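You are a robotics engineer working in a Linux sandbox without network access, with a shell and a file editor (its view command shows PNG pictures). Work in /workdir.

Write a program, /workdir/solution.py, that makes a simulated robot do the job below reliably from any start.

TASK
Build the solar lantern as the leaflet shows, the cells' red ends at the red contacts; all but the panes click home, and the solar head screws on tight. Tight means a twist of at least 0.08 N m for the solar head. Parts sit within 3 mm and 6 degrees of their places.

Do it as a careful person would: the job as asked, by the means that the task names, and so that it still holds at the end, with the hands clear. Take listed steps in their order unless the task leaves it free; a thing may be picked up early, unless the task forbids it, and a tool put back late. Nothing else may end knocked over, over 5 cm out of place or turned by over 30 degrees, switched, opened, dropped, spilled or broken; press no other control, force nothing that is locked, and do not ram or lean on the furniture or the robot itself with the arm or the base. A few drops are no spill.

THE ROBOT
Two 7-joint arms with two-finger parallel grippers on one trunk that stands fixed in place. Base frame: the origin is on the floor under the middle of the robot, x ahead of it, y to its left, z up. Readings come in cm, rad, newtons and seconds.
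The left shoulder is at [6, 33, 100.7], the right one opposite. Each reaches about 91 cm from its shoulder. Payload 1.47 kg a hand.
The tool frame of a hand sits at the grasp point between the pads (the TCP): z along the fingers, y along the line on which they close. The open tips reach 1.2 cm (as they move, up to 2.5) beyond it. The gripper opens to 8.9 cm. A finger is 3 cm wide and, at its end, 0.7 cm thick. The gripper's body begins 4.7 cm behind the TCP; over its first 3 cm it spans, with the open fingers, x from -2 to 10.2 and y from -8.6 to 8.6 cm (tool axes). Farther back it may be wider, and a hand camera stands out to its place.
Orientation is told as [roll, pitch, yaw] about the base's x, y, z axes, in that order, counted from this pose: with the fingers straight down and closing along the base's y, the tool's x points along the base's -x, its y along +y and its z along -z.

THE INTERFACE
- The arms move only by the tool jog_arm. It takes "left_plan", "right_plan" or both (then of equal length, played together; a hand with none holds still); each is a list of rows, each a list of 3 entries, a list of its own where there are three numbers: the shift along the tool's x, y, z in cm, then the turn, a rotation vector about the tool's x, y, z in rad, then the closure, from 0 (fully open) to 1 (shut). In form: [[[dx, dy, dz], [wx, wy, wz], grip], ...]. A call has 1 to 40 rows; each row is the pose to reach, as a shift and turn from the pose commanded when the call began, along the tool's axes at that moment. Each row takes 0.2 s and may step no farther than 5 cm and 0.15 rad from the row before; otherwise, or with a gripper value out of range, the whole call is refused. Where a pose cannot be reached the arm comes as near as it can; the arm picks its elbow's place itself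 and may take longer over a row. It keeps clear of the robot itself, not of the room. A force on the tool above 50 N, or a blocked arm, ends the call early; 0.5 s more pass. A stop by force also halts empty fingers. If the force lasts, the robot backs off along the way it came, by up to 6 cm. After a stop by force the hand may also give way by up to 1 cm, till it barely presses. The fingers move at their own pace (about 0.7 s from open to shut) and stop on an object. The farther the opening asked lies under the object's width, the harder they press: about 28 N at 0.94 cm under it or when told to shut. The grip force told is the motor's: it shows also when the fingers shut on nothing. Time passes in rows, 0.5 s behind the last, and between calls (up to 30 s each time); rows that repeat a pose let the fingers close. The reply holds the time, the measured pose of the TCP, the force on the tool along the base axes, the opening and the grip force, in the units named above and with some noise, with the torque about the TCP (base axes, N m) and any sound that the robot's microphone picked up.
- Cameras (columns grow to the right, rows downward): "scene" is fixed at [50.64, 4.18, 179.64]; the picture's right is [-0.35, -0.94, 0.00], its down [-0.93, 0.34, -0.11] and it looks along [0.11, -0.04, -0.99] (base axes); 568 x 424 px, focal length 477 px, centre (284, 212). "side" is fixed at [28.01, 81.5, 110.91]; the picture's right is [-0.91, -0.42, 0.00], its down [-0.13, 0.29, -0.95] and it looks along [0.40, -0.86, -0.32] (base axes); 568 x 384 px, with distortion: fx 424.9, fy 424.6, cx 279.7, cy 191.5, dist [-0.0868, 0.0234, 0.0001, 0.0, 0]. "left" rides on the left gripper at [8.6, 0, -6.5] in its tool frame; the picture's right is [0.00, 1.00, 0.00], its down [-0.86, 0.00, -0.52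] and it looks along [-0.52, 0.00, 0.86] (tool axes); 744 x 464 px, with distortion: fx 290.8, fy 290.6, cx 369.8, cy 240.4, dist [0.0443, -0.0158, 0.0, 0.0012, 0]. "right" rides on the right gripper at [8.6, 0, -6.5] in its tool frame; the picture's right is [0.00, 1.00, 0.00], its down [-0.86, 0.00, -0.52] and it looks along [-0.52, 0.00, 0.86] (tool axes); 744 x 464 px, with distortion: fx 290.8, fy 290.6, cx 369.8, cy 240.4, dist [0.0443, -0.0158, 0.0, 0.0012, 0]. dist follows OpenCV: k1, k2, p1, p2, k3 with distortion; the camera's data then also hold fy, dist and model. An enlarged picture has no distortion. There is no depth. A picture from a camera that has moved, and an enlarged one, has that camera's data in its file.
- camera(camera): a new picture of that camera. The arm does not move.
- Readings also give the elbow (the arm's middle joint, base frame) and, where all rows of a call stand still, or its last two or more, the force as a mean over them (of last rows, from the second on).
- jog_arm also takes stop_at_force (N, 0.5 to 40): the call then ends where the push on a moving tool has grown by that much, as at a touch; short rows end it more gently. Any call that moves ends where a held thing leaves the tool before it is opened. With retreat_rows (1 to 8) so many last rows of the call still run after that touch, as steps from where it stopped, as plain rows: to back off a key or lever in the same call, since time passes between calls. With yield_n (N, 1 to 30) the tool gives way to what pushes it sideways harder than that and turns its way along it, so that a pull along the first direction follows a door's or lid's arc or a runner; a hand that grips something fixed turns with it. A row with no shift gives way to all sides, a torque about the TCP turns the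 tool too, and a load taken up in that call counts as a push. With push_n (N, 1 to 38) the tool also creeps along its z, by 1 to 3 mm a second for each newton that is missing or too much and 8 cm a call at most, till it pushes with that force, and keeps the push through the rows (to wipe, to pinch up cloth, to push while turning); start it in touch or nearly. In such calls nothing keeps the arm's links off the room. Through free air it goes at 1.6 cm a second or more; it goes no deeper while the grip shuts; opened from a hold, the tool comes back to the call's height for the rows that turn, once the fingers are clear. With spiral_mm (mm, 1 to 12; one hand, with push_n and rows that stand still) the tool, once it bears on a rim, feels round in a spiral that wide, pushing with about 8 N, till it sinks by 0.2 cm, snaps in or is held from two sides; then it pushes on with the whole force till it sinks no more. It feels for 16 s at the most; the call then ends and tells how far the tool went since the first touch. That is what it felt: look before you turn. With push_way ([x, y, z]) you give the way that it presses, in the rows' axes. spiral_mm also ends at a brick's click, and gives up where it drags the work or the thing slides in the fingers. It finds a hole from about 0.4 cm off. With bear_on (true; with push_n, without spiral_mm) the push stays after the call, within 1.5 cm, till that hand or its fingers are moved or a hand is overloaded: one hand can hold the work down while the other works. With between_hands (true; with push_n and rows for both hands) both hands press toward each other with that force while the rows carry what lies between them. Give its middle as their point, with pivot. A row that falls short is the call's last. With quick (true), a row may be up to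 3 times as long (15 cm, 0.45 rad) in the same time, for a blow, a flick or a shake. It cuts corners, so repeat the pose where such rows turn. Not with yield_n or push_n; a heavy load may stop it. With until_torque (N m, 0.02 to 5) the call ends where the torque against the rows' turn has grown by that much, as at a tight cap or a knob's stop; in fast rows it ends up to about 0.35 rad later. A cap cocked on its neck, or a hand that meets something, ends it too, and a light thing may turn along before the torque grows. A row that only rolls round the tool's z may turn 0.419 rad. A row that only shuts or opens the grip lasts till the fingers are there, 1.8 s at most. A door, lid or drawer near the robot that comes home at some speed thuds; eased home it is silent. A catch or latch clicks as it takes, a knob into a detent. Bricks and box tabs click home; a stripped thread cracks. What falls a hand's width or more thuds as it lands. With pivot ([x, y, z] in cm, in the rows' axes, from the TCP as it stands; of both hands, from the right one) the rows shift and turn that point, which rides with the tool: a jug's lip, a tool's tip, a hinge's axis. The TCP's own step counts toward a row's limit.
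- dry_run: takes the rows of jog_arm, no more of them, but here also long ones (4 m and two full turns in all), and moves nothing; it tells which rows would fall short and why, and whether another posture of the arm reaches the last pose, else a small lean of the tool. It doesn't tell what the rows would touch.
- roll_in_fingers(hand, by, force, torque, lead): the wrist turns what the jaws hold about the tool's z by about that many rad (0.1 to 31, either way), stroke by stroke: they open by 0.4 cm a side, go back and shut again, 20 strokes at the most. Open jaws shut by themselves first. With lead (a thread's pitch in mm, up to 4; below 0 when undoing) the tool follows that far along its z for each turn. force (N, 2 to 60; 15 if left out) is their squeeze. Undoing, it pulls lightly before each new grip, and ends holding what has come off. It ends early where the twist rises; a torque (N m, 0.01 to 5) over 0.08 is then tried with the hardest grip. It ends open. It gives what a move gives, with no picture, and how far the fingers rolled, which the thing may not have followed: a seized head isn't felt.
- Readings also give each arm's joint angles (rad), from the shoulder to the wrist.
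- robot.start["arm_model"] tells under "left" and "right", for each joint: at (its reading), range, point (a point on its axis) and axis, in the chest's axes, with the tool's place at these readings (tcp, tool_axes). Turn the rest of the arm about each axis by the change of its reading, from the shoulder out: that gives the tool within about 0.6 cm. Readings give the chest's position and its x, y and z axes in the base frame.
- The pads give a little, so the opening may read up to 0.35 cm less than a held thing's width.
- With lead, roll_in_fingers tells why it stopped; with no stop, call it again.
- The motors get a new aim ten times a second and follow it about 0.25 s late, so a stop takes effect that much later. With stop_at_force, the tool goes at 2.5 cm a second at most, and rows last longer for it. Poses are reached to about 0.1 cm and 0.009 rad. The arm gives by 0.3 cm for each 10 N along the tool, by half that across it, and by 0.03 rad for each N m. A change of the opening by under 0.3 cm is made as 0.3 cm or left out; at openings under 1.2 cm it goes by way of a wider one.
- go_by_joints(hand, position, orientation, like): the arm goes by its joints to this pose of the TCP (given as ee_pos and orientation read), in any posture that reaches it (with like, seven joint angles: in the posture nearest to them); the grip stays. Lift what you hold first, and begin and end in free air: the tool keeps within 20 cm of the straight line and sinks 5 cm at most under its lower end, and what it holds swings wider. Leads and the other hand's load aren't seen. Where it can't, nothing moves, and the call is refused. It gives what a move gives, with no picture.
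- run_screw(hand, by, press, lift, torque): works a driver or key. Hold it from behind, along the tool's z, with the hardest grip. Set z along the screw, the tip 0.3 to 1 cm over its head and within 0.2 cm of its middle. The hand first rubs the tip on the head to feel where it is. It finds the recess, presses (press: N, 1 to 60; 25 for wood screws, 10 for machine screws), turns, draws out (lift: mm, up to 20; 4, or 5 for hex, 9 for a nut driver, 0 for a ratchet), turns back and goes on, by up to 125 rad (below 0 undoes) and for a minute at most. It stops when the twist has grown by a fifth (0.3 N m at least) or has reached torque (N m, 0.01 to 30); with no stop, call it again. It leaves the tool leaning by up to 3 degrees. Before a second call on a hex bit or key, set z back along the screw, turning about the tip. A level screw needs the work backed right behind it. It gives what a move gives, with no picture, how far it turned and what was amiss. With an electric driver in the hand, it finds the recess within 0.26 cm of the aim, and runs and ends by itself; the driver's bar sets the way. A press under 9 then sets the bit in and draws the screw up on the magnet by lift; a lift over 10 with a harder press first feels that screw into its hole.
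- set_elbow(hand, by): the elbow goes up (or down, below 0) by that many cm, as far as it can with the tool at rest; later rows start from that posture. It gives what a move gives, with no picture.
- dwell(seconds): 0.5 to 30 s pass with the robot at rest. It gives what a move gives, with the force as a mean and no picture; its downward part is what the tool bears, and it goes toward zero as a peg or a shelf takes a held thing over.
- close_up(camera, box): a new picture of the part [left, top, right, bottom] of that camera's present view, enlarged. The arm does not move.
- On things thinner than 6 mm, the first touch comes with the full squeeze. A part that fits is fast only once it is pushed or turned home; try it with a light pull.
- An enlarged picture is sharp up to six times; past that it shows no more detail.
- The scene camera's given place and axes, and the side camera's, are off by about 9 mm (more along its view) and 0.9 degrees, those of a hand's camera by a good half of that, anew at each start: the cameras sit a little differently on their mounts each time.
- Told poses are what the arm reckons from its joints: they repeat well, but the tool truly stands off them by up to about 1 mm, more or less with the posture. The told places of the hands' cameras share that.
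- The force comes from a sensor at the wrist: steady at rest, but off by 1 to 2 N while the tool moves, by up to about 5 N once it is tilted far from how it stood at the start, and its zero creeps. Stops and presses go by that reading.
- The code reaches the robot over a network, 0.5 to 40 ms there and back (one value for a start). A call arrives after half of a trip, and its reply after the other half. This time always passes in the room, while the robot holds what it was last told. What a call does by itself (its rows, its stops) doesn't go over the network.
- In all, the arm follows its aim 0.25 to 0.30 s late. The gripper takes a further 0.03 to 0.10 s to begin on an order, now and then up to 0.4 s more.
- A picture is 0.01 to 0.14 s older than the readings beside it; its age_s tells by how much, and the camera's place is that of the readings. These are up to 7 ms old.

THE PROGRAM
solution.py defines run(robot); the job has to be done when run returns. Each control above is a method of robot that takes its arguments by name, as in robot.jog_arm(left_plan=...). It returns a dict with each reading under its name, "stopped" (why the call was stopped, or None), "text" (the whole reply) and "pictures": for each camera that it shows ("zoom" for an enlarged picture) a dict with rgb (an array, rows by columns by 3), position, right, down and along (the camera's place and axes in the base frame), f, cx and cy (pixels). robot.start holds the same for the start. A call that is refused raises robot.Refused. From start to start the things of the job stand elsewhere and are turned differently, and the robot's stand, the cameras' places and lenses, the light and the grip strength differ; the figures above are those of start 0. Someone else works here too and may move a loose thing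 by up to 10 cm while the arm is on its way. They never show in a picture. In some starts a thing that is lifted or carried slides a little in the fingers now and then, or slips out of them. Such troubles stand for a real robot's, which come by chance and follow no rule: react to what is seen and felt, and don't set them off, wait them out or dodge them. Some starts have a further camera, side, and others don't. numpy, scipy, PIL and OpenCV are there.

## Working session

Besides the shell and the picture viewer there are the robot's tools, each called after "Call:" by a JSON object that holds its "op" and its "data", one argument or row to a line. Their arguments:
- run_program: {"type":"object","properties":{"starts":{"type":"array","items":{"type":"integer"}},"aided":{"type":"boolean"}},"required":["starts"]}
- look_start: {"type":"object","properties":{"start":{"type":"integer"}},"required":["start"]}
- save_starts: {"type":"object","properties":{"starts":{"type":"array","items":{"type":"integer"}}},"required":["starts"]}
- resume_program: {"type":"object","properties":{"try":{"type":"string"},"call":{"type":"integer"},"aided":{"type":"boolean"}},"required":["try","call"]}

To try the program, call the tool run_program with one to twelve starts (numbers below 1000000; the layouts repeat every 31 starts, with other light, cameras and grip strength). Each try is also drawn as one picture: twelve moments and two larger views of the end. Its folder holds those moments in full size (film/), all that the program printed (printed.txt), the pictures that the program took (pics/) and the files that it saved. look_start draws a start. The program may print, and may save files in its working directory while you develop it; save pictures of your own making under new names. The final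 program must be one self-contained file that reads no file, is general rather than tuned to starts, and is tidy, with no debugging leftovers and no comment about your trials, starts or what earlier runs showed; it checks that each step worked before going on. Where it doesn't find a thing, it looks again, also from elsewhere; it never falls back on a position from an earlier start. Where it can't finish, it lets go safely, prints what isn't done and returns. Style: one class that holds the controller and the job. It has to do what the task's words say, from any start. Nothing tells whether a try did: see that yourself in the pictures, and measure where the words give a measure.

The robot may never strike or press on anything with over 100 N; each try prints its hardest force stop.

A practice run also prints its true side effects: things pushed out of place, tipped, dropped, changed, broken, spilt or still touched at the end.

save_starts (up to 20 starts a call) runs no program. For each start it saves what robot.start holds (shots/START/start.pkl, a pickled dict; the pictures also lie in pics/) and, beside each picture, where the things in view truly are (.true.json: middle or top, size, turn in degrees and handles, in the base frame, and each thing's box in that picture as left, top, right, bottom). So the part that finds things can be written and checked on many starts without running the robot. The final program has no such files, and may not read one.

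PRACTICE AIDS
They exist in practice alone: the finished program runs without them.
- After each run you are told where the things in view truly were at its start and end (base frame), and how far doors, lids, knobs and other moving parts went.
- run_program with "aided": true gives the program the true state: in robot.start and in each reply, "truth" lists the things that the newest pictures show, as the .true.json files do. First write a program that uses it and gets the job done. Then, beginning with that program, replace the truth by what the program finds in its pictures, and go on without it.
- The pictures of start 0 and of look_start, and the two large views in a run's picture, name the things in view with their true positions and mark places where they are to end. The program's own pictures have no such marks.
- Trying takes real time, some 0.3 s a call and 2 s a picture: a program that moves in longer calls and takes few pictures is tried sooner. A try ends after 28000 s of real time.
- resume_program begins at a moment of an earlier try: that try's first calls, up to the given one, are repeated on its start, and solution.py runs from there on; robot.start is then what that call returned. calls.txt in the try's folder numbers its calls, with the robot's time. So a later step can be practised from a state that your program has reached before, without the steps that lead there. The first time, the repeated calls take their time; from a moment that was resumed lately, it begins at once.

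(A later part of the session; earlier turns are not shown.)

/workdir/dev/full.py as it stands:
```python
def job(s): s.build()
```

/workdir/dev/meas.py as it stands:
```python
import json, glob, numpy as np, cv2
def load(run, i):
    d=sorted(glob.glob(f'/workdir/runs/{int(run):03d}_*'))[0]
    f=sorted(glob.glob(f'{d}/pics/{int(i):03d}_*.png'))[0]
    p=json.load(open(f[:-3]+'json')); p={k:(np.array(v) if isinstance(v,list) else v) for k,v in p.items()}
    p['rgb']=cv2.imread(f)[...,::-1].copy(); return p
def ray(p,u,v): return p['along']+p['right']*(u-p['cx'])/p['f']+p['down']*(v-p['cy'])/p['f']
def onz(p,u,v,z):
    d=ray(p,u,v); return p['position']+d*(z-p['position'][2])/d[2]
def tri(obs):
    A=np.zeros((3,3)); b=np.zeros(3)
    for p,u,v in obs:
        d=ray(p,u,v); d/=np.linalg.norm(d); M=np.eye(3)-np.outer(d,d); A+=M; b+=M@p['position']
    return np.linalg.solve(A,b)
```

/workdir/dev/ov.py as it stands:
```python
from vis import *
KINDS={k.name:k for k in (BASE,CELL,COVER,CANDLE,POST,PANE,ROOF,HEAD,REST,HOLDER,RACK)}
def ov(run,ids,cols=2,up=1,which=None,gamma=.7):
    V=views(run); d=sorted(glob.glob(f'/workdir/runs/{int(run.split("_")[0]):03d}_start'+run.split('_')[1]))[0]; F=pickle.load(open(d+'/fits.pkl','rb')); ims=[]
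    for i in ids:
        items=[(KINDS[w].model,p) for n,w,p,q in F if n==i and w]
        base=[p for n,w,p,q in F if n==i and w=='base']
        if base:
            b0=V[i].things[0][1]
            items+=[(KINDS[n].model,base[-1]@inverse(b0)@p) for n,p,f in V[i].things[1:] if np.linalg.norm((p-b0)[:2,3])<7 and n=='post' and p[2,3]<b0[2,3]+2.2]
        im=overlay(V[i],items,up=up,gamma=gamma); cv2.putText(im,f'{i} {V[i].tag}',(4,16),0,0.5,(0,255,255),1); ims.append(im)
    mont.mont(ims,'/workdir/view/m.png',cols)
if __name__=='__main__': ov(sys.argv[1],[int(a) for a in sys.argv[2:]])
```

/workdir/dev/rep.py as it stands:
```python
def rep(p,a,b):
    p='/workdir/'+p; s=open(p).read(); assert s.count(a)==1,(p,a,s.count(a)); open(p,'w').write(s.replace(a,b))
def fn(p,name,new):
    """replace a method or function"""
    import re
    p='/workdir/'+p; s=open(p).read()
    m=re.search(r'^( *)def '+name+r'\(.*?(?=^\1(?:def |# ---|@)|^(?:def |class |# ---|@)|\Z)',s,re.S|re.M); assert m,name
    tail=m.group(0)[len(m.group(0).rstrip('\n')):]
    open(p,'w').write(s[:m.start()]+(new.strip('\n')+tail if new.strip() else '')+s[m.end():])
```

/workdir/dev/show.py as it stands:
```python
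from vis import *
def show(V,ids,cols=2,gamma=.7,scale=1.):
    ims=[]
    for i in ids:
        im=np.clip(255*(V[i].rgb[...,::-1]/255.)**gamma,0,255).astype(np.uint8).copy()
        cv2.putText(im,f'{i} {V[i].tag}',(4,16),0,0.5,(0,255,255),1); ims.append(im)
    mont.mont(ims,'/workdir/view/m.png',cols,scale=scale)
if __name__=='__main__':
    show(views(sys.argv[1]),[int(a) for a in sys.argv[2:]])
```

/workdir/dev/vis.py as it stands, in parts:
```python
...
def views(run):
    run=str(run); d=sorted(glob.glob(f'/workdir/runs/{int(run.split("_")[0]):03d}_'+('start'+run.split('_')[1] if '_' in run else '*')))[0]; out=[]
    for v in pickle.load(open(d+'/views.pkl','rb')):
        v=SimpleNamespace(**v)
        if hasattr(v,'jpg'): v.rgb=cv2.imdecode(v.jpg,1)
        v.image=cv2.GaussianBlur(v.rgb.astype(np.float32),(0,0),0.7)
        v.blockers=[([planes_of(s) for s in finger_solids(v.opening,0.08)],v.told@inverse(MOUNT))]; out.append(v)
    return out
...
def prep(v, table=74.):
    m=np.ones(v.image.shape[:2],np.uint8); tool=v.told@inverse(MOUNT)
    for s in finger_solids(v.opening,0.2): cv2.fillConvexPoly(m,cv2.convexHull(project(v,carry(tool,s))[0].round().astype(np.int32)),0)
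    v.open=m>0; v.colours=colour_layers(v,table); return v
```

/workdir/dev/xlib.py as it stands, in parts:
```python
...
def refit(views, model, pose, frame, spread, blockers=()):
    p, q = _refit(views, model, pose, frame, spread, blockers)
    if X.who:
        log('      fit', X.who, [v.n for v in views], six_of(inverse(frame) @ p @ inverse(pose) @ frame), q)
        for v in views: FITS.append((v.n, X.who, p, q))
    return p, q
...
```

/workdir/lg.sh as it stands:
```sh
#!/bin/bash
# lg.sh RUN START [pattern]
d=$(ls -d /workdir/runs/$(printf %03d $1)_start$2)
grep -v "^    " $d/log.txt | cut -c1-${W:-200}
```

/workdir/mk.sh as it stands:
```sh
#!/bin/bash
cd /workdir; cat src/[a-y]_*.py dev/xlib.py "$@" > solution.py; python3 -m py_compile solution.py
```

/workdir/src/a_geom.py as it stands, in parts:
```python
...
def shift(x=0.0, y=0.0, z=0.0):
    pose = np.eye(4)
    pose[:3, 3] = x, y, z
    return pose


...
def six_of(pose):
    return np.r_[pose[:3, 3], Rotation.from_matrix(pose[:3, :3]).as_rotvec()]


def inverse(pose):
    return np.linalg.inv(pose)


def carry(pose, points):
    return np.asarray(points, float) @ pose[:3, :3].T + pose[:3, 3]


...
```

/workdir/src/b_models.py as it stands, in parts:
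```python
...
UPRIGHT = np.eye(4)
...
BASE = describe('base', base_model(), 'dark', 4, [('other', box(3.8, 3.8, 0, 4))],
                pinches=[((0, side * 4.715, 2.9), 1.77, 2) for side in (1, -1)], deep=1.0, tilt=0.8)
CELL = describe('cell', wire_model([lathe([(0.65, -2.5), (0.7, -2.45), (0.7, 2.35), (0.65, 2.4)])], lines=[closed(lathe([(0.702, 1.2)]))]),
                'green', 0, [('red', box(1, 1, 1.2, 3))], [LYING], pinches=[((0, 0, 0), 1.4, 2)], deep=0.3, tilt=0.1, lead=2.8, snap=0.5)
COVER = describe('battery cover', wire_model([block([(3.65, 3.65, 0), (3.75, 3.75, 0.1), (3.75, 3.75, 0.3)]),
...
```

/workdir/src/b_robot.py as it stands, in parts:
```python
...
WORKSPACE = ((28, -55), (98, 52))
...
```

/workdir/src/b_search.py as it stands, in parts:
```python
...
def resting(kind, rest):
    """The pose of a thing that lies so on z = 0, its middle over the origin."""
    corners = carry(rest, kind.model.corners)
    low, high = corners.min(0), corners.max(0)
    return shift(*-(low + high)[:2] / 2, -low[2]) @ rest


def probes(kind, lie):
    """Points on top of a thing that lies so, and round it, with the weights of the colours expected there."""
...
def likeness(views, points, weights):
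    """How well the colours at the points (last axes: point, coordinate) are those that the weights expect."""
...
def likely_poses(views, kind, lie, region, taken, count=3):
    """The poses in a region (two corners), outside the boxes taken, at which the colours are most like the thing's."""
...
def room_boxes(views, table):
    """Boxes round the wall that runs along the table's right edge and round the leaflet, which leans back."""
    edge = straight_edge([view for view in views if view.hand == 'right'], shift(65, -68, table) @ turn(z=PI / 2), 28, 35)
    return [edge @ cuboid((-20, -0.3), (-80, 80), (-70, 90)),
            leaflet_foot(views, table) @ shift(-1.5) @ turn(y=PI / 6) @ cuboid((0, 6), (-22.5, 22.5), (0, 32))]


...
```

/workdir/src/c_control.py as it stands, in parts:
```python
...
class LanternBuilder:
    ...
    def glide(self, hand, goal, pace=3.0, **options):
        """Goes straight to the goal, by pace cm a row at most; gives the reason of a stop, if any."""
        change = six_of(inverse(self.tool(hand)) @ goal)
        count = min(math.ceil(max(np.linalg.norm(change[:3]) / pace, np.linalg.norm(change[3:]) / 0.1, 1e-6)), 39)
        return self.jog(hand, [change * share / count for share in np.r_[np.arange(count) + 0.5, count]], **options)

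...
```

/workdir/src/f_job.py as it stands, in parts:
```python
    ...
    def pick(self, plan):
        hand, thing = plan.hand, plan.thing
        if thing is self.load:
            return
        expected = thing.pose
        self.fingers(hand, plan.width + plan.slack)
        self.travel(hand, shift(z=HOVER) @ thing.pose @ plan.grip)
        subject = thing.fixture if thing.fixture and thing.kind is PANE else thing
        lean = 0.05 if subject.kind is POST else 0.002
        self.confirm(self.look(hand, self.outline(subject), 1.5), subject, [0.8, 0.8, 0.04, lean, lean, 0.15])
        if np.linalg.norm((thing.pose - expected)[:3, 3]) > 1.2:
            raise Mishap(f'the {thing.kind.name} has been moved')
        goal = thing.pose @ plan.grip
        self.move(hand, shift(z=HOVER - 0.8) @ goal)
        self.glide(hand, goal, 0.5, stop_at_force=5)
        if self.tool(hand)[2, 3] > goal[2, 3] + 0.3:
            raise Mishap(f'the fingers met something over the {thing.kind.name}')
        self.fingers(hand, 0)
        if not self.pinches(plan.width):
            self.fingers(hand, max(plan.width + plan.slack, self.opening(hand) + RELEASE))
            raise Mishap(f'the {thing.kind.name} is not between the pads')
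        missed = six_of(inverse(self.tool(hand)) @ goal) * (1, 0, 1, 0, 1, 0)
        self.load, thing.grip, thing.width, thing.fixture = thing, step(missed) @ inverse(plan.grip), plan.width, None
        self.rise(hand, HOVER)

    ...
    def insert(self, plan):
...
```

Call:
{"op": "run_program", "data": {
  "starts": [34,37],
  "aided": true
}}

```text
start 34: the program ran to its end; ended at 275 s after 110 calls; force stops 0; side effects: none; picture: runs/019_start34/film.png
truly, at the start (base frame, cm): lantern base middle [71.9, -3.4, 75.8], turned -128.0 degrees; lantern pane middle [72.2, -23.3, 79.6], turned -15.0 degrees; lantern pane middle [71.0, -27.5, 79.6], turned -15.0 degrees; lantern pane middle [69.9, -31.8, 79.6], turned -15.0 degrees; lantern pane middle [68.8, -36.0, 79.6], turned -15.0 degrees; rechargeable cell middle [52.6, 14.5, 75.2], turned -76.0 degrees; rechargeable cell middle [56.7, 15.5, 75.2], turned -76.0 degrees; battery cover middle [54.3, 4.5, 74.9], turned -93.0 degrees; electric candle middle [56.9, -9.1, 75.7], turned -99.0 degrees; corner post middle [51.4, -22.5, 80.6], turned -84.0 degrees; corner post middle [51.9, -27.3, 80.6], turned -84.0 degrees; corner post middle [52.4, -32.1, 80.6], turned -84.0 degrees; corner post middle [52.9, -36.8, 80.6], turned -84.0 degrees; lantern roof middle [71.6, 14.7, 77.0], turned 19.0 degrees; solar head middle [60.5, 35.0, 75.1], turned 47.0 degrees; cell rest middle [54.6, 15.0, 74.4], turned -76.0 degrees
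truly, at the end (base frame, cm): lantern base middle [55.8, -7.7, 75.8], turned -180.0 degrees; lantern pane middle [72.2, -23.3, 79.6], turned -15.0 degrees; lantern pane middle [71.0, -27.5, 79.6], turned -15.0 degrees; lantern pane middle [69.9, -31.8, 79.6], turned -15.0 degrees; lantern pane middle [68.8, -36.0, 79.6], turned -15.0 degrees; rechargeable cell middle [55.8, -9.3, 76.8], turned -179.0 degrees; rechargeable cell middle [55.7, -6.1, 76.3], turned 180.0 degrees; battery cover middle [54.3, 4.5, 74.9], turned -93.0 degrees; electric candle middle [53.8, 26.3, 75.7], turned 90.0 degrees; corner post middle [51.4, -22.5, 80.6], turned -84.0 degrees; corner post middle [51.9, -27.3, 80.6], turned -84.0 degrees; corner post middle [52.4, -32.1, 80.6], turned -84.0 degrees; corner post middle [52.9, -36.8, 80.6], turned -84.0 degrees; lantern roof middle [71.6, 14.7, 77.0], turned 19.0 degrees; solar head middle [60.5, 35.0, 75.1], turned 47.0 degrees; cell rest middle [54.8, 15.0, 74.4], turned -76.0 degrees
EXC Mishap('the cell lies so that it cannot be taken to its place')

start 37: the program ran to its end; ended at 274 s after 86 calls; force stops 0; side effects: none; picture: runs/019_start37/film.png
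truly, at the start (base frame, cm): lantern base middle [65.2, -7.7, 75.8], turned -4.0 degrees; lantern pane middle [66.2, -22.9, 79.6], turned 11.0 degrees; lantern pane middle [67.1, -27.2, 79.6], turned 11.0 degrees; lantern pane middle [67.9, -31.5, 79.6], turned 11.0 degrees; lantern pane middle [68.7, -35.9, 79.6], turned 11.0 degrees; rechargeable cell middle [50.3, 18.8, 75.2], turned -85.0 degrees; rechargeable cell middle [54.5, 19.1, 75.2], turned -85.0 degrees; battery cover middle [47.0, 5.0, 74.9], turned -77.0 degrees; electric candle middle [65.7, 14.2, 75.7], turned -95.0 degrees; corner post middle [46.3, -19.5, 80.6], turned -74.0 degrees; corner post middle [47.6, -24.2, 80.6], turned -74.0 degrees; corner post middle [48.9, -28.8, 80.6], turned -74.0 degrees; corner post middle [50.3, -33.4, 80.6], turned -74.0 degrees; lantern roof middle [68.2, 29.8, 77.0], turned 73.0 degrees; solar head middle [49.2, 31.8, 75.1], turned 111.0 degrees; post holder middle [48.3, -26.5, 75.1], turned -74.0 degrees
truly, at the end (base frame, cm): lantern base middle [57.9, -5.5, 75.8], turned 0.0 degrees; lantern pane middle [66.2, -22.9, 79.6], turned 11.0 degrees; lantern pane middle [67.1, -27.2, 79.6], turned 11.0 degrees; lantern pane middle [67.9, -31.5, 79.6], turned 11.0 degrees; lantern pane middle [68.7, -35.9, 79.6], turned 11.0 degrees; rechargeable cell middle [57.9, -4.0, 76.3], turned 0.0 degrees; rechargeable cell middle [54.6, 19.2, 75.2], turned -85.0 degrees; battery cover middle [47.0, 5.0, 74.9], turned -77.0 degrees; electric candle middle [65.7, 14.2, 75.7], turned -95.0 degrees; corner post middle [46.3, -19.5, 80.6], turned -74.0 degrees; corner post middle [47.6, -24.2, 80.6], turned -74.0 degrees; corner post middle [48.9, -28.8, 80.6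], turned -74.0 degrees; corner post middle [50.3, -33.4, 80.6], turned -74.0 degrees; lantern roof middle [68.2, 29.8, 77.0], turned 73.0 degrees; solar head middle [49.2, 31.8, 75.1], turned 111.0 degrees; post holder middle [48.3, -26.5, 75.1], turned -74.0 degrees
EXC Mishap('the cell lies so that it cannot be taken to its place')
```

```bash
cd /workdir && for s in 34 37; do W=130 ./lg.sh 19 $s | grep -v File | tail -n +3; done; grep -B9 -A3 -m1 MISHAP runs/019_start34/log.txt | cut -c1-250;  grep -B9 -A3 -m1 MISHAP runs/019_start37/log.txt | cut -c1-250
```

```text
PICK base right call 46 [71.93 -3.43 73.89] -> [56.   -8.   73.89] cost 1.19
PICK cell right call 65 [57.02 15.56 75.09] -> [55.94 -6.37 76.27] cost 1.52
  align cell [-0.02  0.01  0.02  0.01 -0.    0.  ]
  touch cell [-0.    0.01  0.46]
  press 12 [55.99 -6.26 78.48] heard: snap
  placed cell [-0.17 -0.01 -0.16  0.01 -0.01  0.  ]
PICK cell right call 83 [52.7  14.55 75.09] -> [55.94 -9.33 76.27] cost 1.23
  align cell [ 0.78 -0.04  0.7   0.02 -0.22  0.  ]
  MISHAP 171.9 stopped in row 1 (right hand): the held thing left the tool; the commanded pose is now the measured one
  seek cell 0 None
  seek cell 1 None
  seek cell 2 [ 52.55 -10.1   74.59   0.05   1.57  -0.05]
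  MISHAP 184.1 the cell lies so that it cannot be taken to its place
  MISHAP 208.4 the cell lies so that it cannot be taken to its place
  MISHAP 229.4 the cell lies so that it cannot be taken to its place
  MISHAP 252.8 the cell lies so that it cannot be taken to its place
  MISHAP 274.8 the cell lies so that it cannot be taken to its place
Traceback (most recent call last):
<run_path>.Mishap: the cell lies so that it cannot be taken to its place

PICK cell left call 47 [54.53 19.25 75.32] -> [57.96 -4.42 76.42] cost 1.45
  MISHAP 114.1 stopped in row 4 (left hand): the held thing left the tool; the commanded pose is now the measured one
  seek cell 0 [54.45 19.18 74.82  1.14  1.25 -1.14]
PICK cell left call 62 [50.32 19.03 75.32] -> [57.96 -4.42 76.42] cost 1.41
  align cell [ 0.04 -0.19 -0.07  0.    0.01 -0.  ]
  align cell [-0.1   0.01  0.05  0.    0.01 -0.  ]
  touch cell [ 0.06 -0.02  0.47]
  press 12 [58.06 -4.32 78.68] heard: snap
  placed cell [-0.1  -0.04  0.07 -0.    0.   -0.  ]
  MISHAP 146.2 the cell lies so that it cannot be taken to its place
  MISHAP 167.6 the cell lies so that it cannot be taken to its place
  MISHAP 194.5 the cell lies so that it cannot be taken to its place
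  MISHAP 225.2 the cell lies so that it cannot be taken to its place
  MISHAP 250.0 the cell lies so that it cannot be taken to its place
  MISHAP 273.9 the cell lies so that it cannot be taken to its place
Traceback (most recent call last):
<run_path>.Mishap: the cell lies so that it cannot be taken to its place

    92 166s jog_ r [52.69 14.59 81.36] F [ 0.2  0.2 -0.8] w 1.39 j3 0.03  
    93 167s jog_ r [52.69 14.58 84.16] F [ 0.1  0.1 -0.7] w 1.39 j3 0.03  
    94 169s go_b r [55.95 -9.38 84.27] F [-0.2  0.  -0.6] w 1.39 j3 0.0  
    95 171s jog_ r [55.96 -9.31 81.22] F [ 0.1  0.1 -0.2] w 1.25 j3 0.0 {'stop_at_force': 8} 
      fit base [22] [-0.02 -0.01  0.01 -0.   -0.   -0.  ] 0.91
      fit cell [22] [ 0.02  0.05  0.01 -0.   -0.   -0.01] 0.29
      fit cell [22] [-0.62  0.02  0.8  -0.   -0.22  0.01] 0.45
  align cell [ 0.78 -0.04  0.7   0.02 -0.22  0.  ]
    97 172s jog_ r [55.93 -9.28 81.26] F [0.1 0.1 0. ] w 0.0 j3 0.0  ['stopped in row 1 (right hand): the held thing left the tool; the commanded pose is now the measured one']
  MISHAP 171.9 stopped in row 1 (right hand): the held thing left the tool; the commanded pose is now the measured one
    98 173s jog_ r [55.91 -9.24 84.35] F [ 0.3  0.1 -0.4] w 0.0 j3 0.0  
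    100 174s jog_ r [55.92 -9.24 86.25] F [-0.1 -0.1 -0.5] w 0.0 j3 0.0  
    101 175s go_b r [ 59.91  -6.92 100.63] F [ 0.3  0.  -0.5] w 0.0 j3 0.02  
    49 103s jog_ r [ 58.05 -10.63  84.1 ] F [-0.3  0.  -0.1] w 2.38 j3 0.01  
    50 104s go_b r [ 42.   -32.   104.99] F [-0.3 -0.4  0. ] w 2.38 j3 -0.01  
    51 106s go_b l [54.58 19.21 84.14] F [ 0.1 -0.3  0. ] w 2.77 j3 0.03  
    52 108s jog_ l [54.45 19.35 81.67] F [ 0.1 -0.3  0.4] w 2.77 j3 0.02 {'stop_at_force': 8} 
      fit cell [15] [ 0.27 -0.04  0.04 -0.    0.   -0.01] 0.89
    54 109s jog_ l [54.57 19.1  80.87] F [ 0.1 -0.6  0.1] w 2.77 j3 0.03  
    55 111s jog_ l [54.51 18.95 77.65] F [-0.2  0.   0.4] w 2.77 j3 0.03 {'stop_at_force': 5} 
    56 113s jog_ l [54.51 18.93 77.66] F [-0.2 -0.4  0.8] w 1.37 j3 0.03  
    57 114s jog_ l [54.54 18.96 81.68] F [ 0.3 -0.3  0.1] w 0.0 j3 0.04  ['stopped in row 4 (left hand): the held thing left the tool; the commanded pose is now the measured one']
  MISHAP 114.1 stopped in row 4 (left hand): the held thing left the tool; the commanded pose is now the measured one
    58 116s jog_ l [54.51 18.94 84.72] F [ 0.2 -0.5  0. ] w 0.0 j3 0.04  
    60 117s jog_ l [54.54 18.94 86.59] F [0.1 0.1 0.5] w 0.0 j3 0.04  
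    61 119s go_b l [ 59.48  17.54 100.9 ] F [ 0.  -0.3  0.4] w 0.0 j3 -0.0  
```

```bash
cd /workdir/dev && python show.py 19_37 15 17; python -c "
from vis import *
print([t for t in views('19_37')[15].truth if 'rest' in t['name'] or 'cell' in t['name']])"
```

```text
[{'name': 'rechargeable cell', 'centre': [50.3, 18.8, 75.2], 'size': [5.0, 1.4, 1.4], 'yaw': -85.0, 'tilt': 0, 'foot_top_z': [74.5, 75.9]}, {'name': 'rechargeable cell', 'centre': [54.5, 19.1, 75.2], 'size': [5.0, 1.4, 1.4], 'yaw': -85.0, 'tilt': 0, 'foot_top_z': [74.5, 75.9]}, {'name': 'cell rest', 'centre': [52.4, 19.0, 74.4], 'size': [7.2, 8.4, 0.8], 'yaw': -85.0, 'tilt': 0, 'foot_top_z': [74.0, 74.8]}]
```

View /workdir/view/m.png

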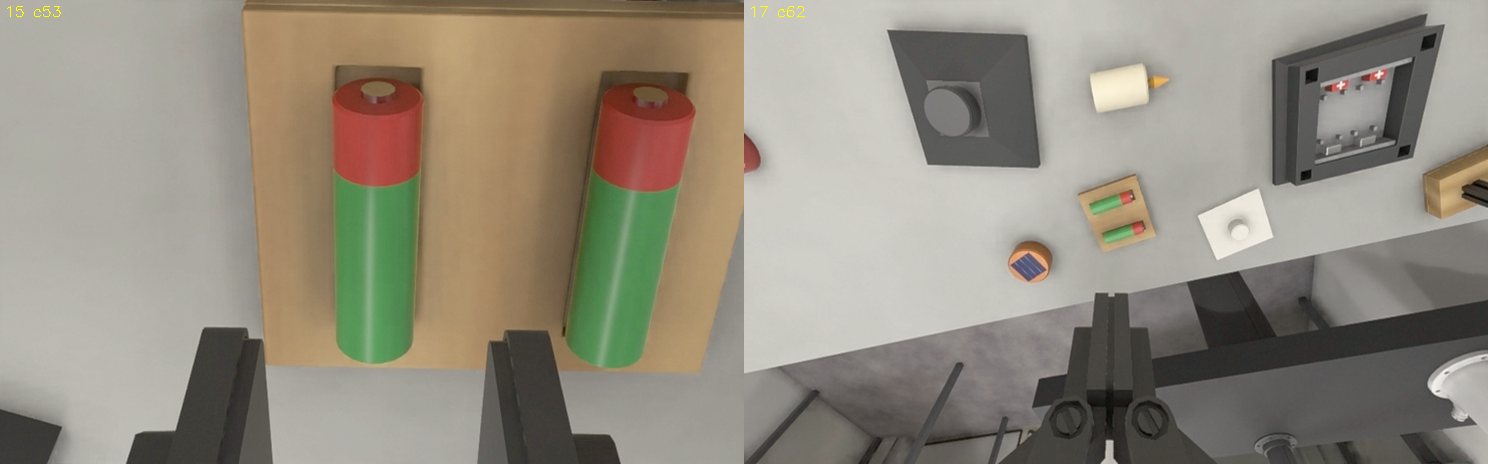

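```bash
cd /workdir && python - <<'E'
import sys; sys.path.insert(0,'dev')
from rep import *
F='src/f_job.py'
rep(F,"""        self.glide(hand, goal, 0.5, stop_at_force=5)
""","""        if thing.kind is CELL and thing.fixture:
            self.glide(hand, shift(z=0.5) @ goal, 0.5, stop_at_force=5)
            self.glide(hand, shift(z=-0.4) @ goal, 0.12, stop_at_force=2.5)
        else:
            self.glide(hand, goal, 0.5, stop_at_force=5)
""")
rep('src/b_models.py',"deep=0.3, tilt=0.1","deep=0.42, tilt=0.1")
E
./mk.sh dev/full.py; python -c "import solution"
```

```text
(no output)
```

Call:
{"op": "run_program", "data": {
  "starts": [34,37,32],
  "aided": true
}}

```text
start 34: the program ran to its end; ended at 747 s after 390 calls; force stops 0; side effects: none; picture: runs/020_start34/film.png
truly, at the start (base frame, cm): lantern base middle [71.9, -3.4, 75.8], turned -128.0 degrees; lantern pane middle [72.2, -23.3, 79.6], turned -15.0 degrees; lantern pane middle [71.0, -27.5, 79.6], turned -15.0 degrees; lantern pane middle [69.9, -31.8, 79.6], turned -15.0 degrees; lantern pane middle [68.8, -36.0, 79.6], turned -15.0 degrees; rechargeable cell middle [52.6, 14.5, 75.2], turned -76.0 degrees; rechargeable cell middle [56.7, 15.5, 75.2], turned -76.0 degrees; battery cover middle [54.3, 4.5, 74.9], turned -93.0 degrees; electric candle middle [56.9, -9.1, 75.7], turned -99.0 degrees; corner post middle [51.4, -22.5, 80.6], turned -84.0 degrees; corner post middle [51.9, -27.3, 80.6], turned -84.0 degrees; corner post middle [52.4, -32.1, 80.6], turned -84.0 degrees; corner post middle [52.9, -36.8, 80.6], turned -84.0 degrees; lantern roof middle [71.6, 14.7, 77.0], turned 19.0 degrees; solar head middle [60.5, 35.0, 75.1], turned 47.0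 degrees; cell rest middle [54.6, 15.0, 74.4], turned -76.0 degrees
truly, at the end (base frame, cm): lantern base middle [56.0, -8.0, 75.8], turned 159.0 degrees; lantern pane middle [60.3, -9.6, 82.7], turned 69.0 degrees; lantern pane middle [57.6, -3.8, 82.7], turned -21.0 degrees; lantern pane middle [54.4, -12.3, 82.7], turned -21.0 degrees; lantern pane middle [51.7, -6.4, 82.7], turned 69.0 degrees; rechargeable cell middle [56.6, -6.5, 76.3], turned 158.0 degrees; rechargeable cell middle [55.4, -9.5, 76.3], turned 158.0 degrees; battery cover middle [56.0, -8.0, 78.2], turned -111.0 degrees; electric candle middle [56.0, -8.0, 81.2], turned 78.0 degrees; corner post middle [62.0, -5.4, 82.1], turned -112.0 degrees; corner post middle [58.6, -14.0, 82.1], turned -112.0 degrees; corner post middle [53.4, -2.1, 82.1], turned -112.0 degrees; corner post middle [50.0, -10.6, 82.1], turned -112.0 degrees; lantern roof middle [56.0, -8.0, 90.1], turned -22.0 degrees; solar head middle [56.0, -8.0, 93.0], turned 173.0 degrees; post holder middle [52.1, -29.7, 75.1], turned -84.0 degrees

start 37: the program ran to its end; ended at 720 s after 367 calls; force stops 0; side effects: none; picture: runs/020_start37/film.png
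truly, at the start (base frame, cm): lantern base middle [65.2, -7.7, 75.8], turned -4.0 degrees; lantern pane middle [66.2, -22.9, 79.6], turned 11.0 degrees; lantern pane middle [67.1, -27.2, 79.6], turned 11.0 degrees; lantern pane middle [67.9, -31.5, 79.6], turned 11.0 degrees; lantern pane middle [68.7, -35.9, 79.6], turned 11.0 degrees; rechargeable cell middle [50.3, 18.8, 75.2], turned -85.0 degrees; rechargeable cell middle [54.5, 19.1, 75.2], turned -85.0 degrees; battery cover middle [47.0, 5.0, 74.9], turned -77.0 degrees; electric candle middle [65.7, 14.2, 75.7], turned -95.0 degrees; corner post middle [46.3, -19.5, 80.6], turned -74.0 degrees; corner post middle [47.6, -24.2, 80.6], turned -74.0 degrees; corner post middle [48.9, -28.8, 80.6], turned -74.0 degrees; corner post middle [50.3, -33.4, 80.6], turned -74.0 degrees; lantern roof middle [68.2, 29.8, 77.0], turned 73.0 degrees; solar head middle [49.2, 31.8, 75.1], turned 111.0 degrees; post holder middle [48.3, -26.5, 75.1], turned -74.0 degrees
truly, at the end (base frame, cm): lantern base middle [58.4, -5.0, 75.8], turned -12.0 degrees; lantern pane middle [62.9, -5.9, 82.7], turned 78.0 degrees; lantern pane middle [59.4, -0.5, 82.7], turned -12.0 degrees; lantern pane middle [57.4, -9.5, 82.7], turned -12.0 degrees; lantern pane middle [53.8, -4.1, 82.7], turned 78.0 degrees; rechargeable cell middle [58.1, -6.6, 76.3], turned -12.0 degrees; rechargeable cell middle [58.7, -3.5, 76.3], turned -12.0 degrees; battery cover middle [58.4, -5.0, 78.2], turned -102.0 degrees; electric candle middle [58.4, -5.0, 81.2], turned 100.0 degrees; corner post middle [61.9, -10.5, 82.1], turned -102.0 degrees; corner post middle [63.9, -1.5, 82.1], turned -103.0 degrees; corner post middle [52.9, -8.6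, 82.1], turned -103.0 degrees; corner post middle [54.9, 0.4, 82.1], turned -102.0 degrees; lantern roof middle [58.4, -5.0, 90.1], turned -12.0 degrees; solar head middle [58.4, -5.0, 93.0], turned -133.0 degrees; post holder middle [48.3, -26.5, 75.1], turned -74.0 degrees

start 32: the program ran to its end; ended at 27 s after 20 calls; force stops 0; side effects: none; picture: runs/020_start32/film.png
truly, at the start (base frame, cm): lantern base middle [68.5, 2.8, 75.8], turned -153.0 degrees; lantern pane middle [63.6, -23.9, 79.6], turned -7.0 degrees; lantern pane middle [63.0, -28.2, 79.6], turned -7.0 degrees; lantern pane middle [62.5, -32.6, 79.6], turned -7.0 degrees; lantern pane middle [62.0, -37.0, 79.6], turned -7.0 degrees; rechargeable cell middle [56.2, 21.7, 75.2], turned -113.0 degrees; rechargeable cell middle [60.0, 20.0, 75.2], turned -113.0 degrees; battery cover middle [53.7, 5.0, 74.9], turned 92.0 degrees; electric candle middle [70.2, -15.8, 75.7], turned -18.0 degrees; corner post middle [50.5, -12.7, 80.6], turned -94.0 degrees; corner post middle [50.2, -17.5, 80.6], turned -94.0 degrees; corner post middle [49.9, -22.3, 80.6], turned -94.0 degrees; corner post middle [49.6, -27.1, 80.6], turned -94.0 degrees; lantern roof middle [73.0, 23.0, 77.0], turned 71.0 degrees; solar head middle [59.0, 37.3, 75.1], turned 74.0 degrees; post holder middle [50.0, -19.9, 75.1], turned -94.0 degrees
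truly, at the end (base frame, cm): lantern base middle [68.5, 2.8, 75.8], turned -153.0 degrees; lantern pane middle [63.6, -23.9, 79.6], turned -7.0 degrees; lantern pane middle [63.0, -28.2, 79.6], turned -7.0 degrees; lantern pane middle [62.5, -32.6, 79.6], turned -7.0 degrees; lantern pane middle [62.0, -37.0, 79.6], turned -7.0 degrees; rechargeable cell middle [56.2, 21.7, 75.2], turned -113.0 degrees; rechargeable cell middle [60.0, 20.0, 75.2], turned -113.0 degrees; battery cover middle [53.7, 5.0, 74.9], turned 92.0 degrees; electric candle middle [70.2, -15.8, 75.7], turned -18.0 degrees; corner post middle [50.5, -12.7, 80.6], turned -94.0 degrees; corner post middle [50.2, -17.5, 80.6], turned -94.0 degrees; corner post middle [49.9, -22.3, 80.6], turned -94.0 degrees; corner post middle [49.6, -27.1, 80.6], turned -94.0 degrees; lantern roof middle [73.0, 23.0, 77.0], turned 71.0 degrees; solar head middle [59.0, 37.3, 75.1], turned 74.0 degrees; post holder middle [50.0, -19.9, 75.1], turned -94.0 degrees
EXC Mishap('there is no clear way for the arm')
```

```bash
cd /workdir && W=110 ./lg.sh 20 34 | grep -v "File\|^  align [cb]\|^  align post" | tail -n +4 | cut -c1-100; grep -h "roll" runs/020_start3[47]/log.txt | cut -c1-500; grep -h MISHAP runs/020_start37/log.txt; tail -n 22 runs/020_start32/log.txt | grep -v "^    [a-z ~]" | cut -c1-150
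```

```text
PICK cell right call 65 [57.06 15.69 75.14] -> [55.99 -9.6  76.29] cost 1.52
  touch cell [0.02 0.   0.51]
  press 12 [56.02 -9.46 78.49] heard: snap
  placed cell [-0.04 -0.01 -0.04  0.01 -0.01  0.  ]
PICK cell right call 84 [52.69 14.67 75.13] -> [55.99 -6.66 76.31] cost 1.26
  touch cell [-0.   -0.01  0.42]
  press 12 [56.03 -6.53 78.47] heard: snap
  placed cell [-0.18 -0.01 -0.17  0.01 -0.01  0.  ]
PICK battery cover right call 103 [54.14  4.71 73.95] -> [55.94 -8.06 77.27] cost 1.63
  MISHAP 203.9 stopped in row 1 (right hand): the held thing left the tool; the commanded pose is no
  seek battery cover 0 [54.48  4.51 73.93 -0.    0.    0.01]
PICK battery cover right call 118 [54.48  4.51 73.93] -> [55.94 -8.06 77.27] cost 1.63
  touch battery cover [-0.03 -0.01  0.24]
  press 12 [56.07 -7.85 80.45] 
  press 20 [56.06 -7.86 80.35] heard: snap
  placed battery cover [ 0.03 -0.05  0.1   0.01  0.01  0.  ]
PICK candle right call 138 [56.51 26.34 75.67] -> [55.94 -8.06 77.57] cost 9.05
  touch candle [-0.05 -0.01  1.01]
  touch candle [-0.03 -0.01  1.1 ]
  spiral candle [ 0.02 -0.    0.02]
  placed candle [-0.05 -0.02  0.07 -0.01 -0.01 -0.  ]
PICK post right call 161 [ 51.47 -22.41  74.53] -> [60.53 -3.59 75.89] cost 0.95
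  touch post [-0.01  0.04  0.14]
  press 12 [60.51 -3.36 87.9 ] 
  press 20 [60.55 -3.38 87.81] heard: snap
  placed post [-0.   -0.04  0.08  0.   -0.   -0.  ]
PICK post right call 184 [ 51.98 -27.18  74.53] -> [ 60.43 -12.74  76.01] cost 0.8
  touch post [ 0.01 -0.02  0.05]
  press 12 [ 60.61 -12.56  88.05] 
  press 20 [ 60.71 -12.56  87.93] heard: snap
  placed post [-0.01 -0.03  0.02  0.   -0.   -0.  ]
PICK post right call 207 [ 52.49 -31.95  74.53] -> [51.36 -3.48 76.05] cost 0.86
  touch post [0.03 0.02 0.1 ]
  press 12 [51.59 -3.38 88.24] 
  press 20 [51.58 -3.39 88.12] heard: snap
  placed post [ 0.01  0.01  0.05 -0.   -0.    0.  ]
PICK post right call 228 [ 53.   -36.73  74.53] -> [ 51.28 -12.7   75.98] cost 0.68
  touch post [ 0.02 -0.03  0.09]
  press 12 [ 51.63 -12.54  87.99] 
  press 20 [ 51.58 -12.56  87.89] heard: snap
  placed post [-0.    0.01 -0.   -0.    0.   -0.  ]
PICK pane right call 249 [ 71.85 -22.9   74.42] -> [60.61 -8.17 77.58] cost 1.12
  align pane [ 0.18  0.2  -0.49  0.    0.01  0.  ]
  align pane [-0.01 -0.03  0.01 -0.   -0.    0.  ]
  touch pane [ 0.06 -0.01 -0.  ]
  placed pane [-0.08  0.   -0.26  0.   -0.   -0.  ]
PICK pane right call 271 [ 71.19 -27.69  74.43] -> [56.01 -3.3  77.62] cost 1.05
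  align pane [ 0.22 -0.34 -0.21  0.    0.01  0.  ]
  align pane [ 0.07  0.   -0.02  0.01 -0.01  0.  ]
  touch pane [0.02 0.18 0.2 ]
  placed pane [-0.03  0.1  -0.14  0.01  0.   -0.  ]
PICK pane right call 294 [ 69.94 -32.17  74.44] -> [ 56.   -12.67  77.66] cost 0.9
  align pane [-0.1   0.07  0.19 -0.01  0.01  0.01]
  align pane [ 0.03  0.   -0.01 -0.   -0.    0.  ]
  touch pane [ 0.03 -0.03  0.02]
  placed pane [-0.02  0.11  0.08  0.01 -0.01 -0.01]
PICK pane right call 316 [ 68.74 -36.44  74.42] -> [51.43 -8.03 77.6 ] cost 0.89
  align pane [-0.    0.2  -0.56 -0.    0.03  0.  ]
  align pane [ 0.03  0.08 -0.02  0.   -0.    0.  ]
  align pane [-0.05 -0.11 -0.02 -0.01  0.   -0.01]
  align pane [ 0.03  0.07 -0.04  0.   -0.    0.  ]
  touch pane [ 0.09 -0.02 -0.02]
  placed pane [-0.08 -0.02  0.13  0.   -0.    0.01]
PICK roof left call 345 [72.07 14.93 73.94] -> [56.03 -7.95 87.12] cost 1.12
  align roof [ 0.05 -0.14 -0.33 -0.01 -0.    0.06]
  align roof [ 0.14  0.03  0.04 -0.01 -0.   -0.  ]
  align roof [0.14 0.07 0.05 0.   0.   0.01]
  align roof [ 0.01  0.01 -0.02 -0.   -0.01 -0.  ]
  touch roof [ 0.02 -0.01  0.2 ]
  press 12 [55.88 -7.96 94.22] 
  press 20 [55.95 -8.02 94.2 ] 
  press 30 [55.91 -7.99 94.07] heard: snap
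  placed roof [ 0.06 -0.03  0.02  0.    0.01 -0.  ]
PICK solar head left call 370 [60.47 35.21 73.93] -> [55.83 -8.01 91.88] cost 0.86
  align solar head [-0.1  -0.03 -0.04  0.   -0.    0.  ]
  align solar head [ 0.04  0.01 -0.04  0.   -0.    0.  ]
  touch solar head [ 0.03 -0.03  0.61]
  placed solar head [ 0.14  0.1   0.01 -0.    0.    0.  ]
    386 740s roll l [55.9  -8.05 94.65] F [-0.5  0.3  0.2] w 6.67 j3 0.01 {'by': 20, 'lead': 4, 'torque': 0.15, 'force': 30} ['fingers rolled: 9.704', 'strokes: 6', 'stopped: the twist at the wrist rose to the torque asked for']
    363 712s roll l [58.58 -5.48 95.62] F [-0.2 -1.  -0.6] w 6.59 j3 0.12 {'by': 20, 'lead': 4, 'torque': 0.15, 'force': 30} ['fingers rolled: 9.128', 'strokes: 6', 'stopped: the twist at the wrist rose to the torque asked for']
  File "solution.py", line 1362, in survey
  File "solution.py", line 918, in survey
  File "solution.py", line 907, in search
  File "solution.py", line 899, in overview
  File "solution.py", line 786, in travel
  File "solution.py", line 769, in convey
    (up, over), angles = self.route(hand, goal)
  File "solution.py", line 765, in route
<run_path>.Mishap: there is no clear way for the arm
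```

View /workdir/runs/020_start34/film.png

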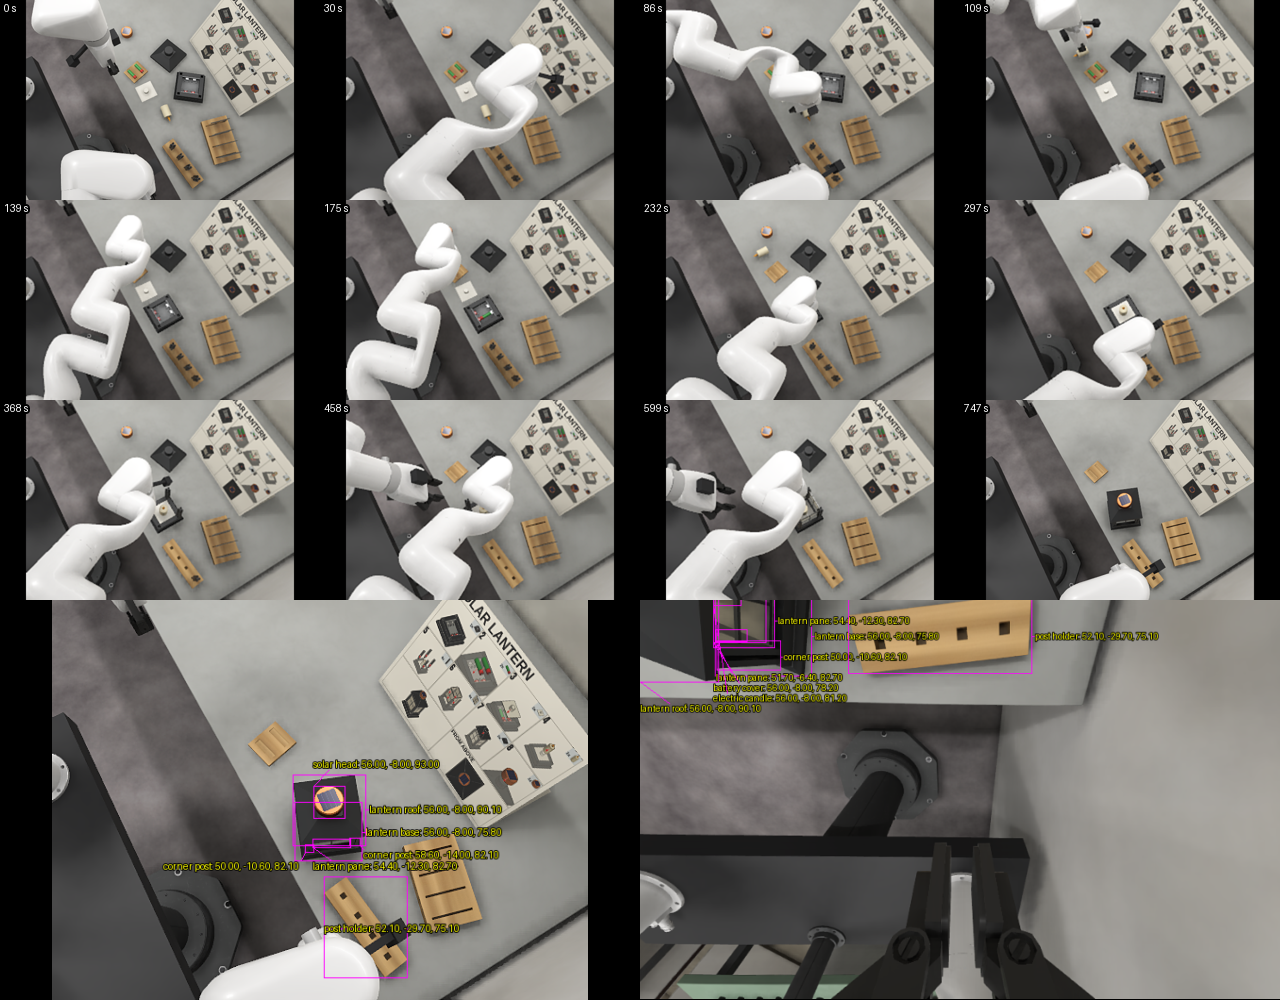

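```bash
cd /workdir && grep -B9 -A1 -m1 MISHAP runs/020_start34/log.txt | cut -c1-180; cd dev; python show.py 20_32 0 1 2 3
```

```text
    105 194s jog_ r [55.89 -6.58 83.9 ] F [ 0.2 -0.1 -0.5] w 3.57 j3 0.01  
    106 196s go_b r [54.13  4.79 83.93] F [ 0.3  0.  -0.3] w 3.57 j3 0.01  
    107 198s jog_ r [54.06  4.58 80.91] F [-0.1 -0.1 -0.1] w 3.57 j3 0.02 {'stop_at_force': 8} 
      fit battery cover [24] [-0.16 -0.37  0.09  0.    0.   -0.01] 0.86
    109 199s jog_ r [54.44  4.55 80.22] F [ 0.  -0.1  0. ] w 3.57 j3 0.01  
    110 201s jog_ r [54.38  4.49 77.03] F [0.2 0.1 0.1] w 3.57 j3 0.01 {'stop_at_force': 5} 
    111 202s jog_ r [54.38  4.48 77.03] F [0.  0.  0.4] w 2.2 j3 0.01  
    112 204s jog_ r [54.39  4.48 81.09] F [-0.5 -0.6 -0.9] w 1.48 j3 0.02  
    113 204s jog_ r [54.38  4.46 81.06] F [-0.2 -0.2 -0.5] w 0.0 j3 0.02  ['stopped in row 1 (right hand): the held thing left the tool; the commanded pose is now the measured one'
  MISHAP 203.9 stopped in row 1 (right hand): the held thing left the tool; the commanded pose is now the measured one
    114 205s jog_ r [54.39  4.48 84.08] F [-0.1 -0.1 -0.6] w 0.0 j3 0.02  
```

View /workdir/view/m.png

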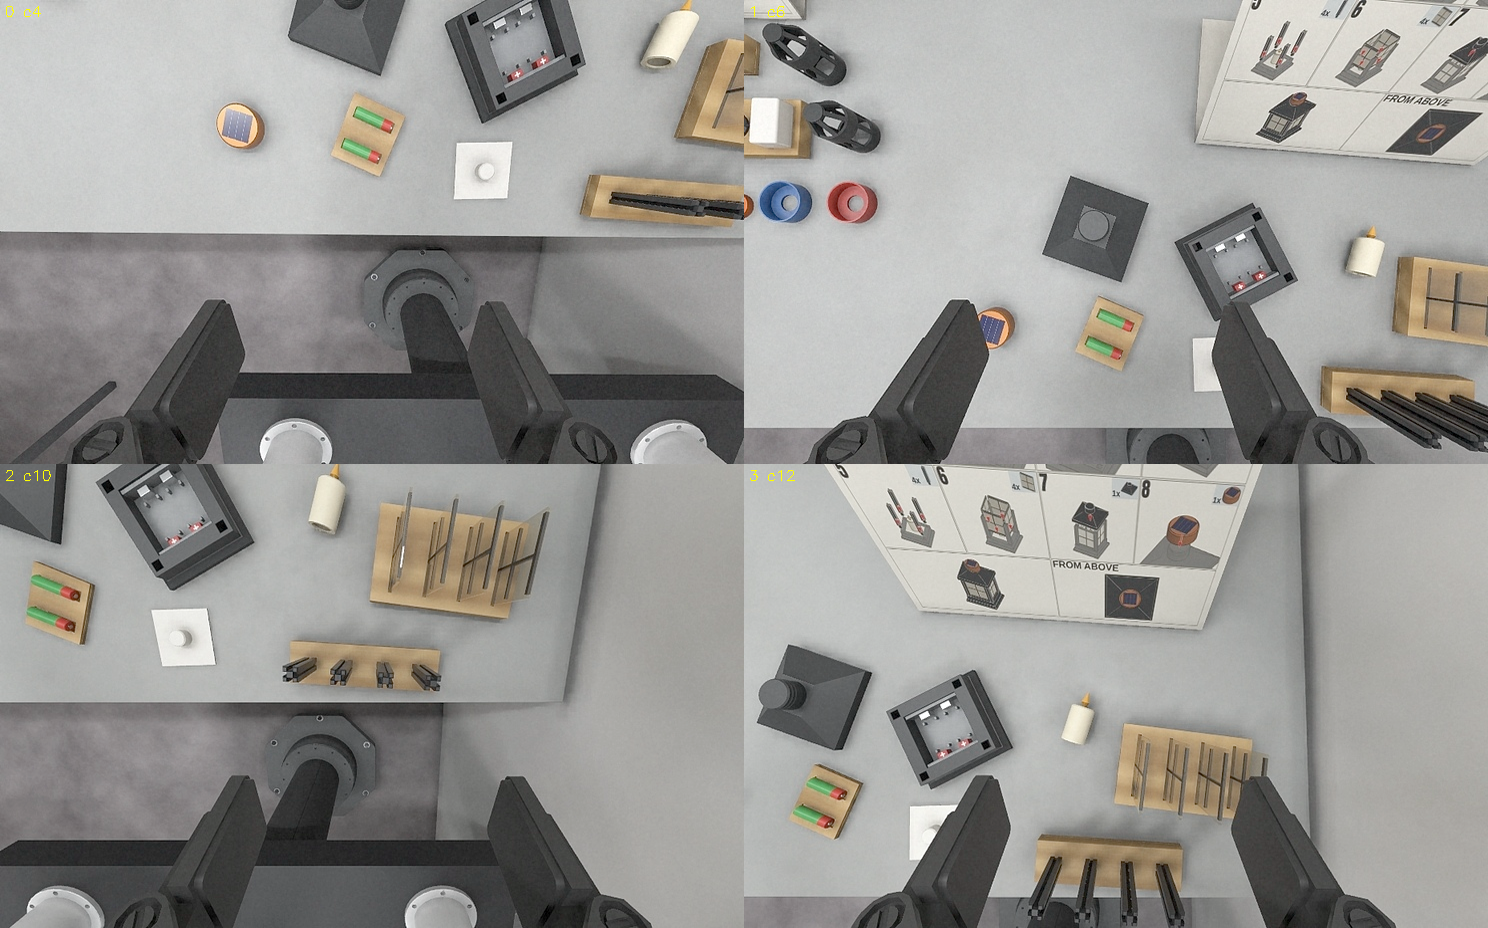

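```bash
cd /workdir/dev && cat > g4.py <<'E'
from ov import *
V=[prep(v) for v in views(sys.argv[1])[:4]]
room=room_boxes(V,74.); print([r[:3,3] for r in room])
kind=BASE; lie=shift(z=74)@resting(kind,UPRIGHT); points,weights=probes(kind,lie)
for pose in likely_poses(V,kind,lie,WORKSPACE,room):
    frame=pose@inverse(lie)@shift(z=74)
    p,q=refit(V,kind.model,pose,frame,[2.1,2.1,.01,.001,.001,.2]); print(six_of(pose),six_of(p),q,likeness(V,carry(p@inverse(lie),points),weights),[round(refit([v],kind.model,pose,frame,[2.1,2.1,1,.02,.02,.2])[1],2) for v in V])
E
python g4.py 20_32
```

```text
[array([ 65.  , -58.95,  84.  ]), array([ 94.087, -12.455,  86.356])]
[68.   3.  74.   0.   0.   0.6] [68.022  2.468 73.962 -0.    -0.     0.467] 0.5457969525766136 0.3557405152047674 [0.83, 0.87, 0.91, 0.85]
[32.   1.  74.   0.   0.   0.3] [32.037  1.178 74.002 -0.     0.     0.274] 0.10259067357512953 0.3348034315276891 [0.25, 0.0, 0.07, 0.0]
[48. -1. 74.  0.  0.  0.] [48.702 -3.986 74.    -0.     0.    -0.002] 0.16216216216216217 0.2891792711646606 [0.16, 0.28, 0.15, 0.22]
```

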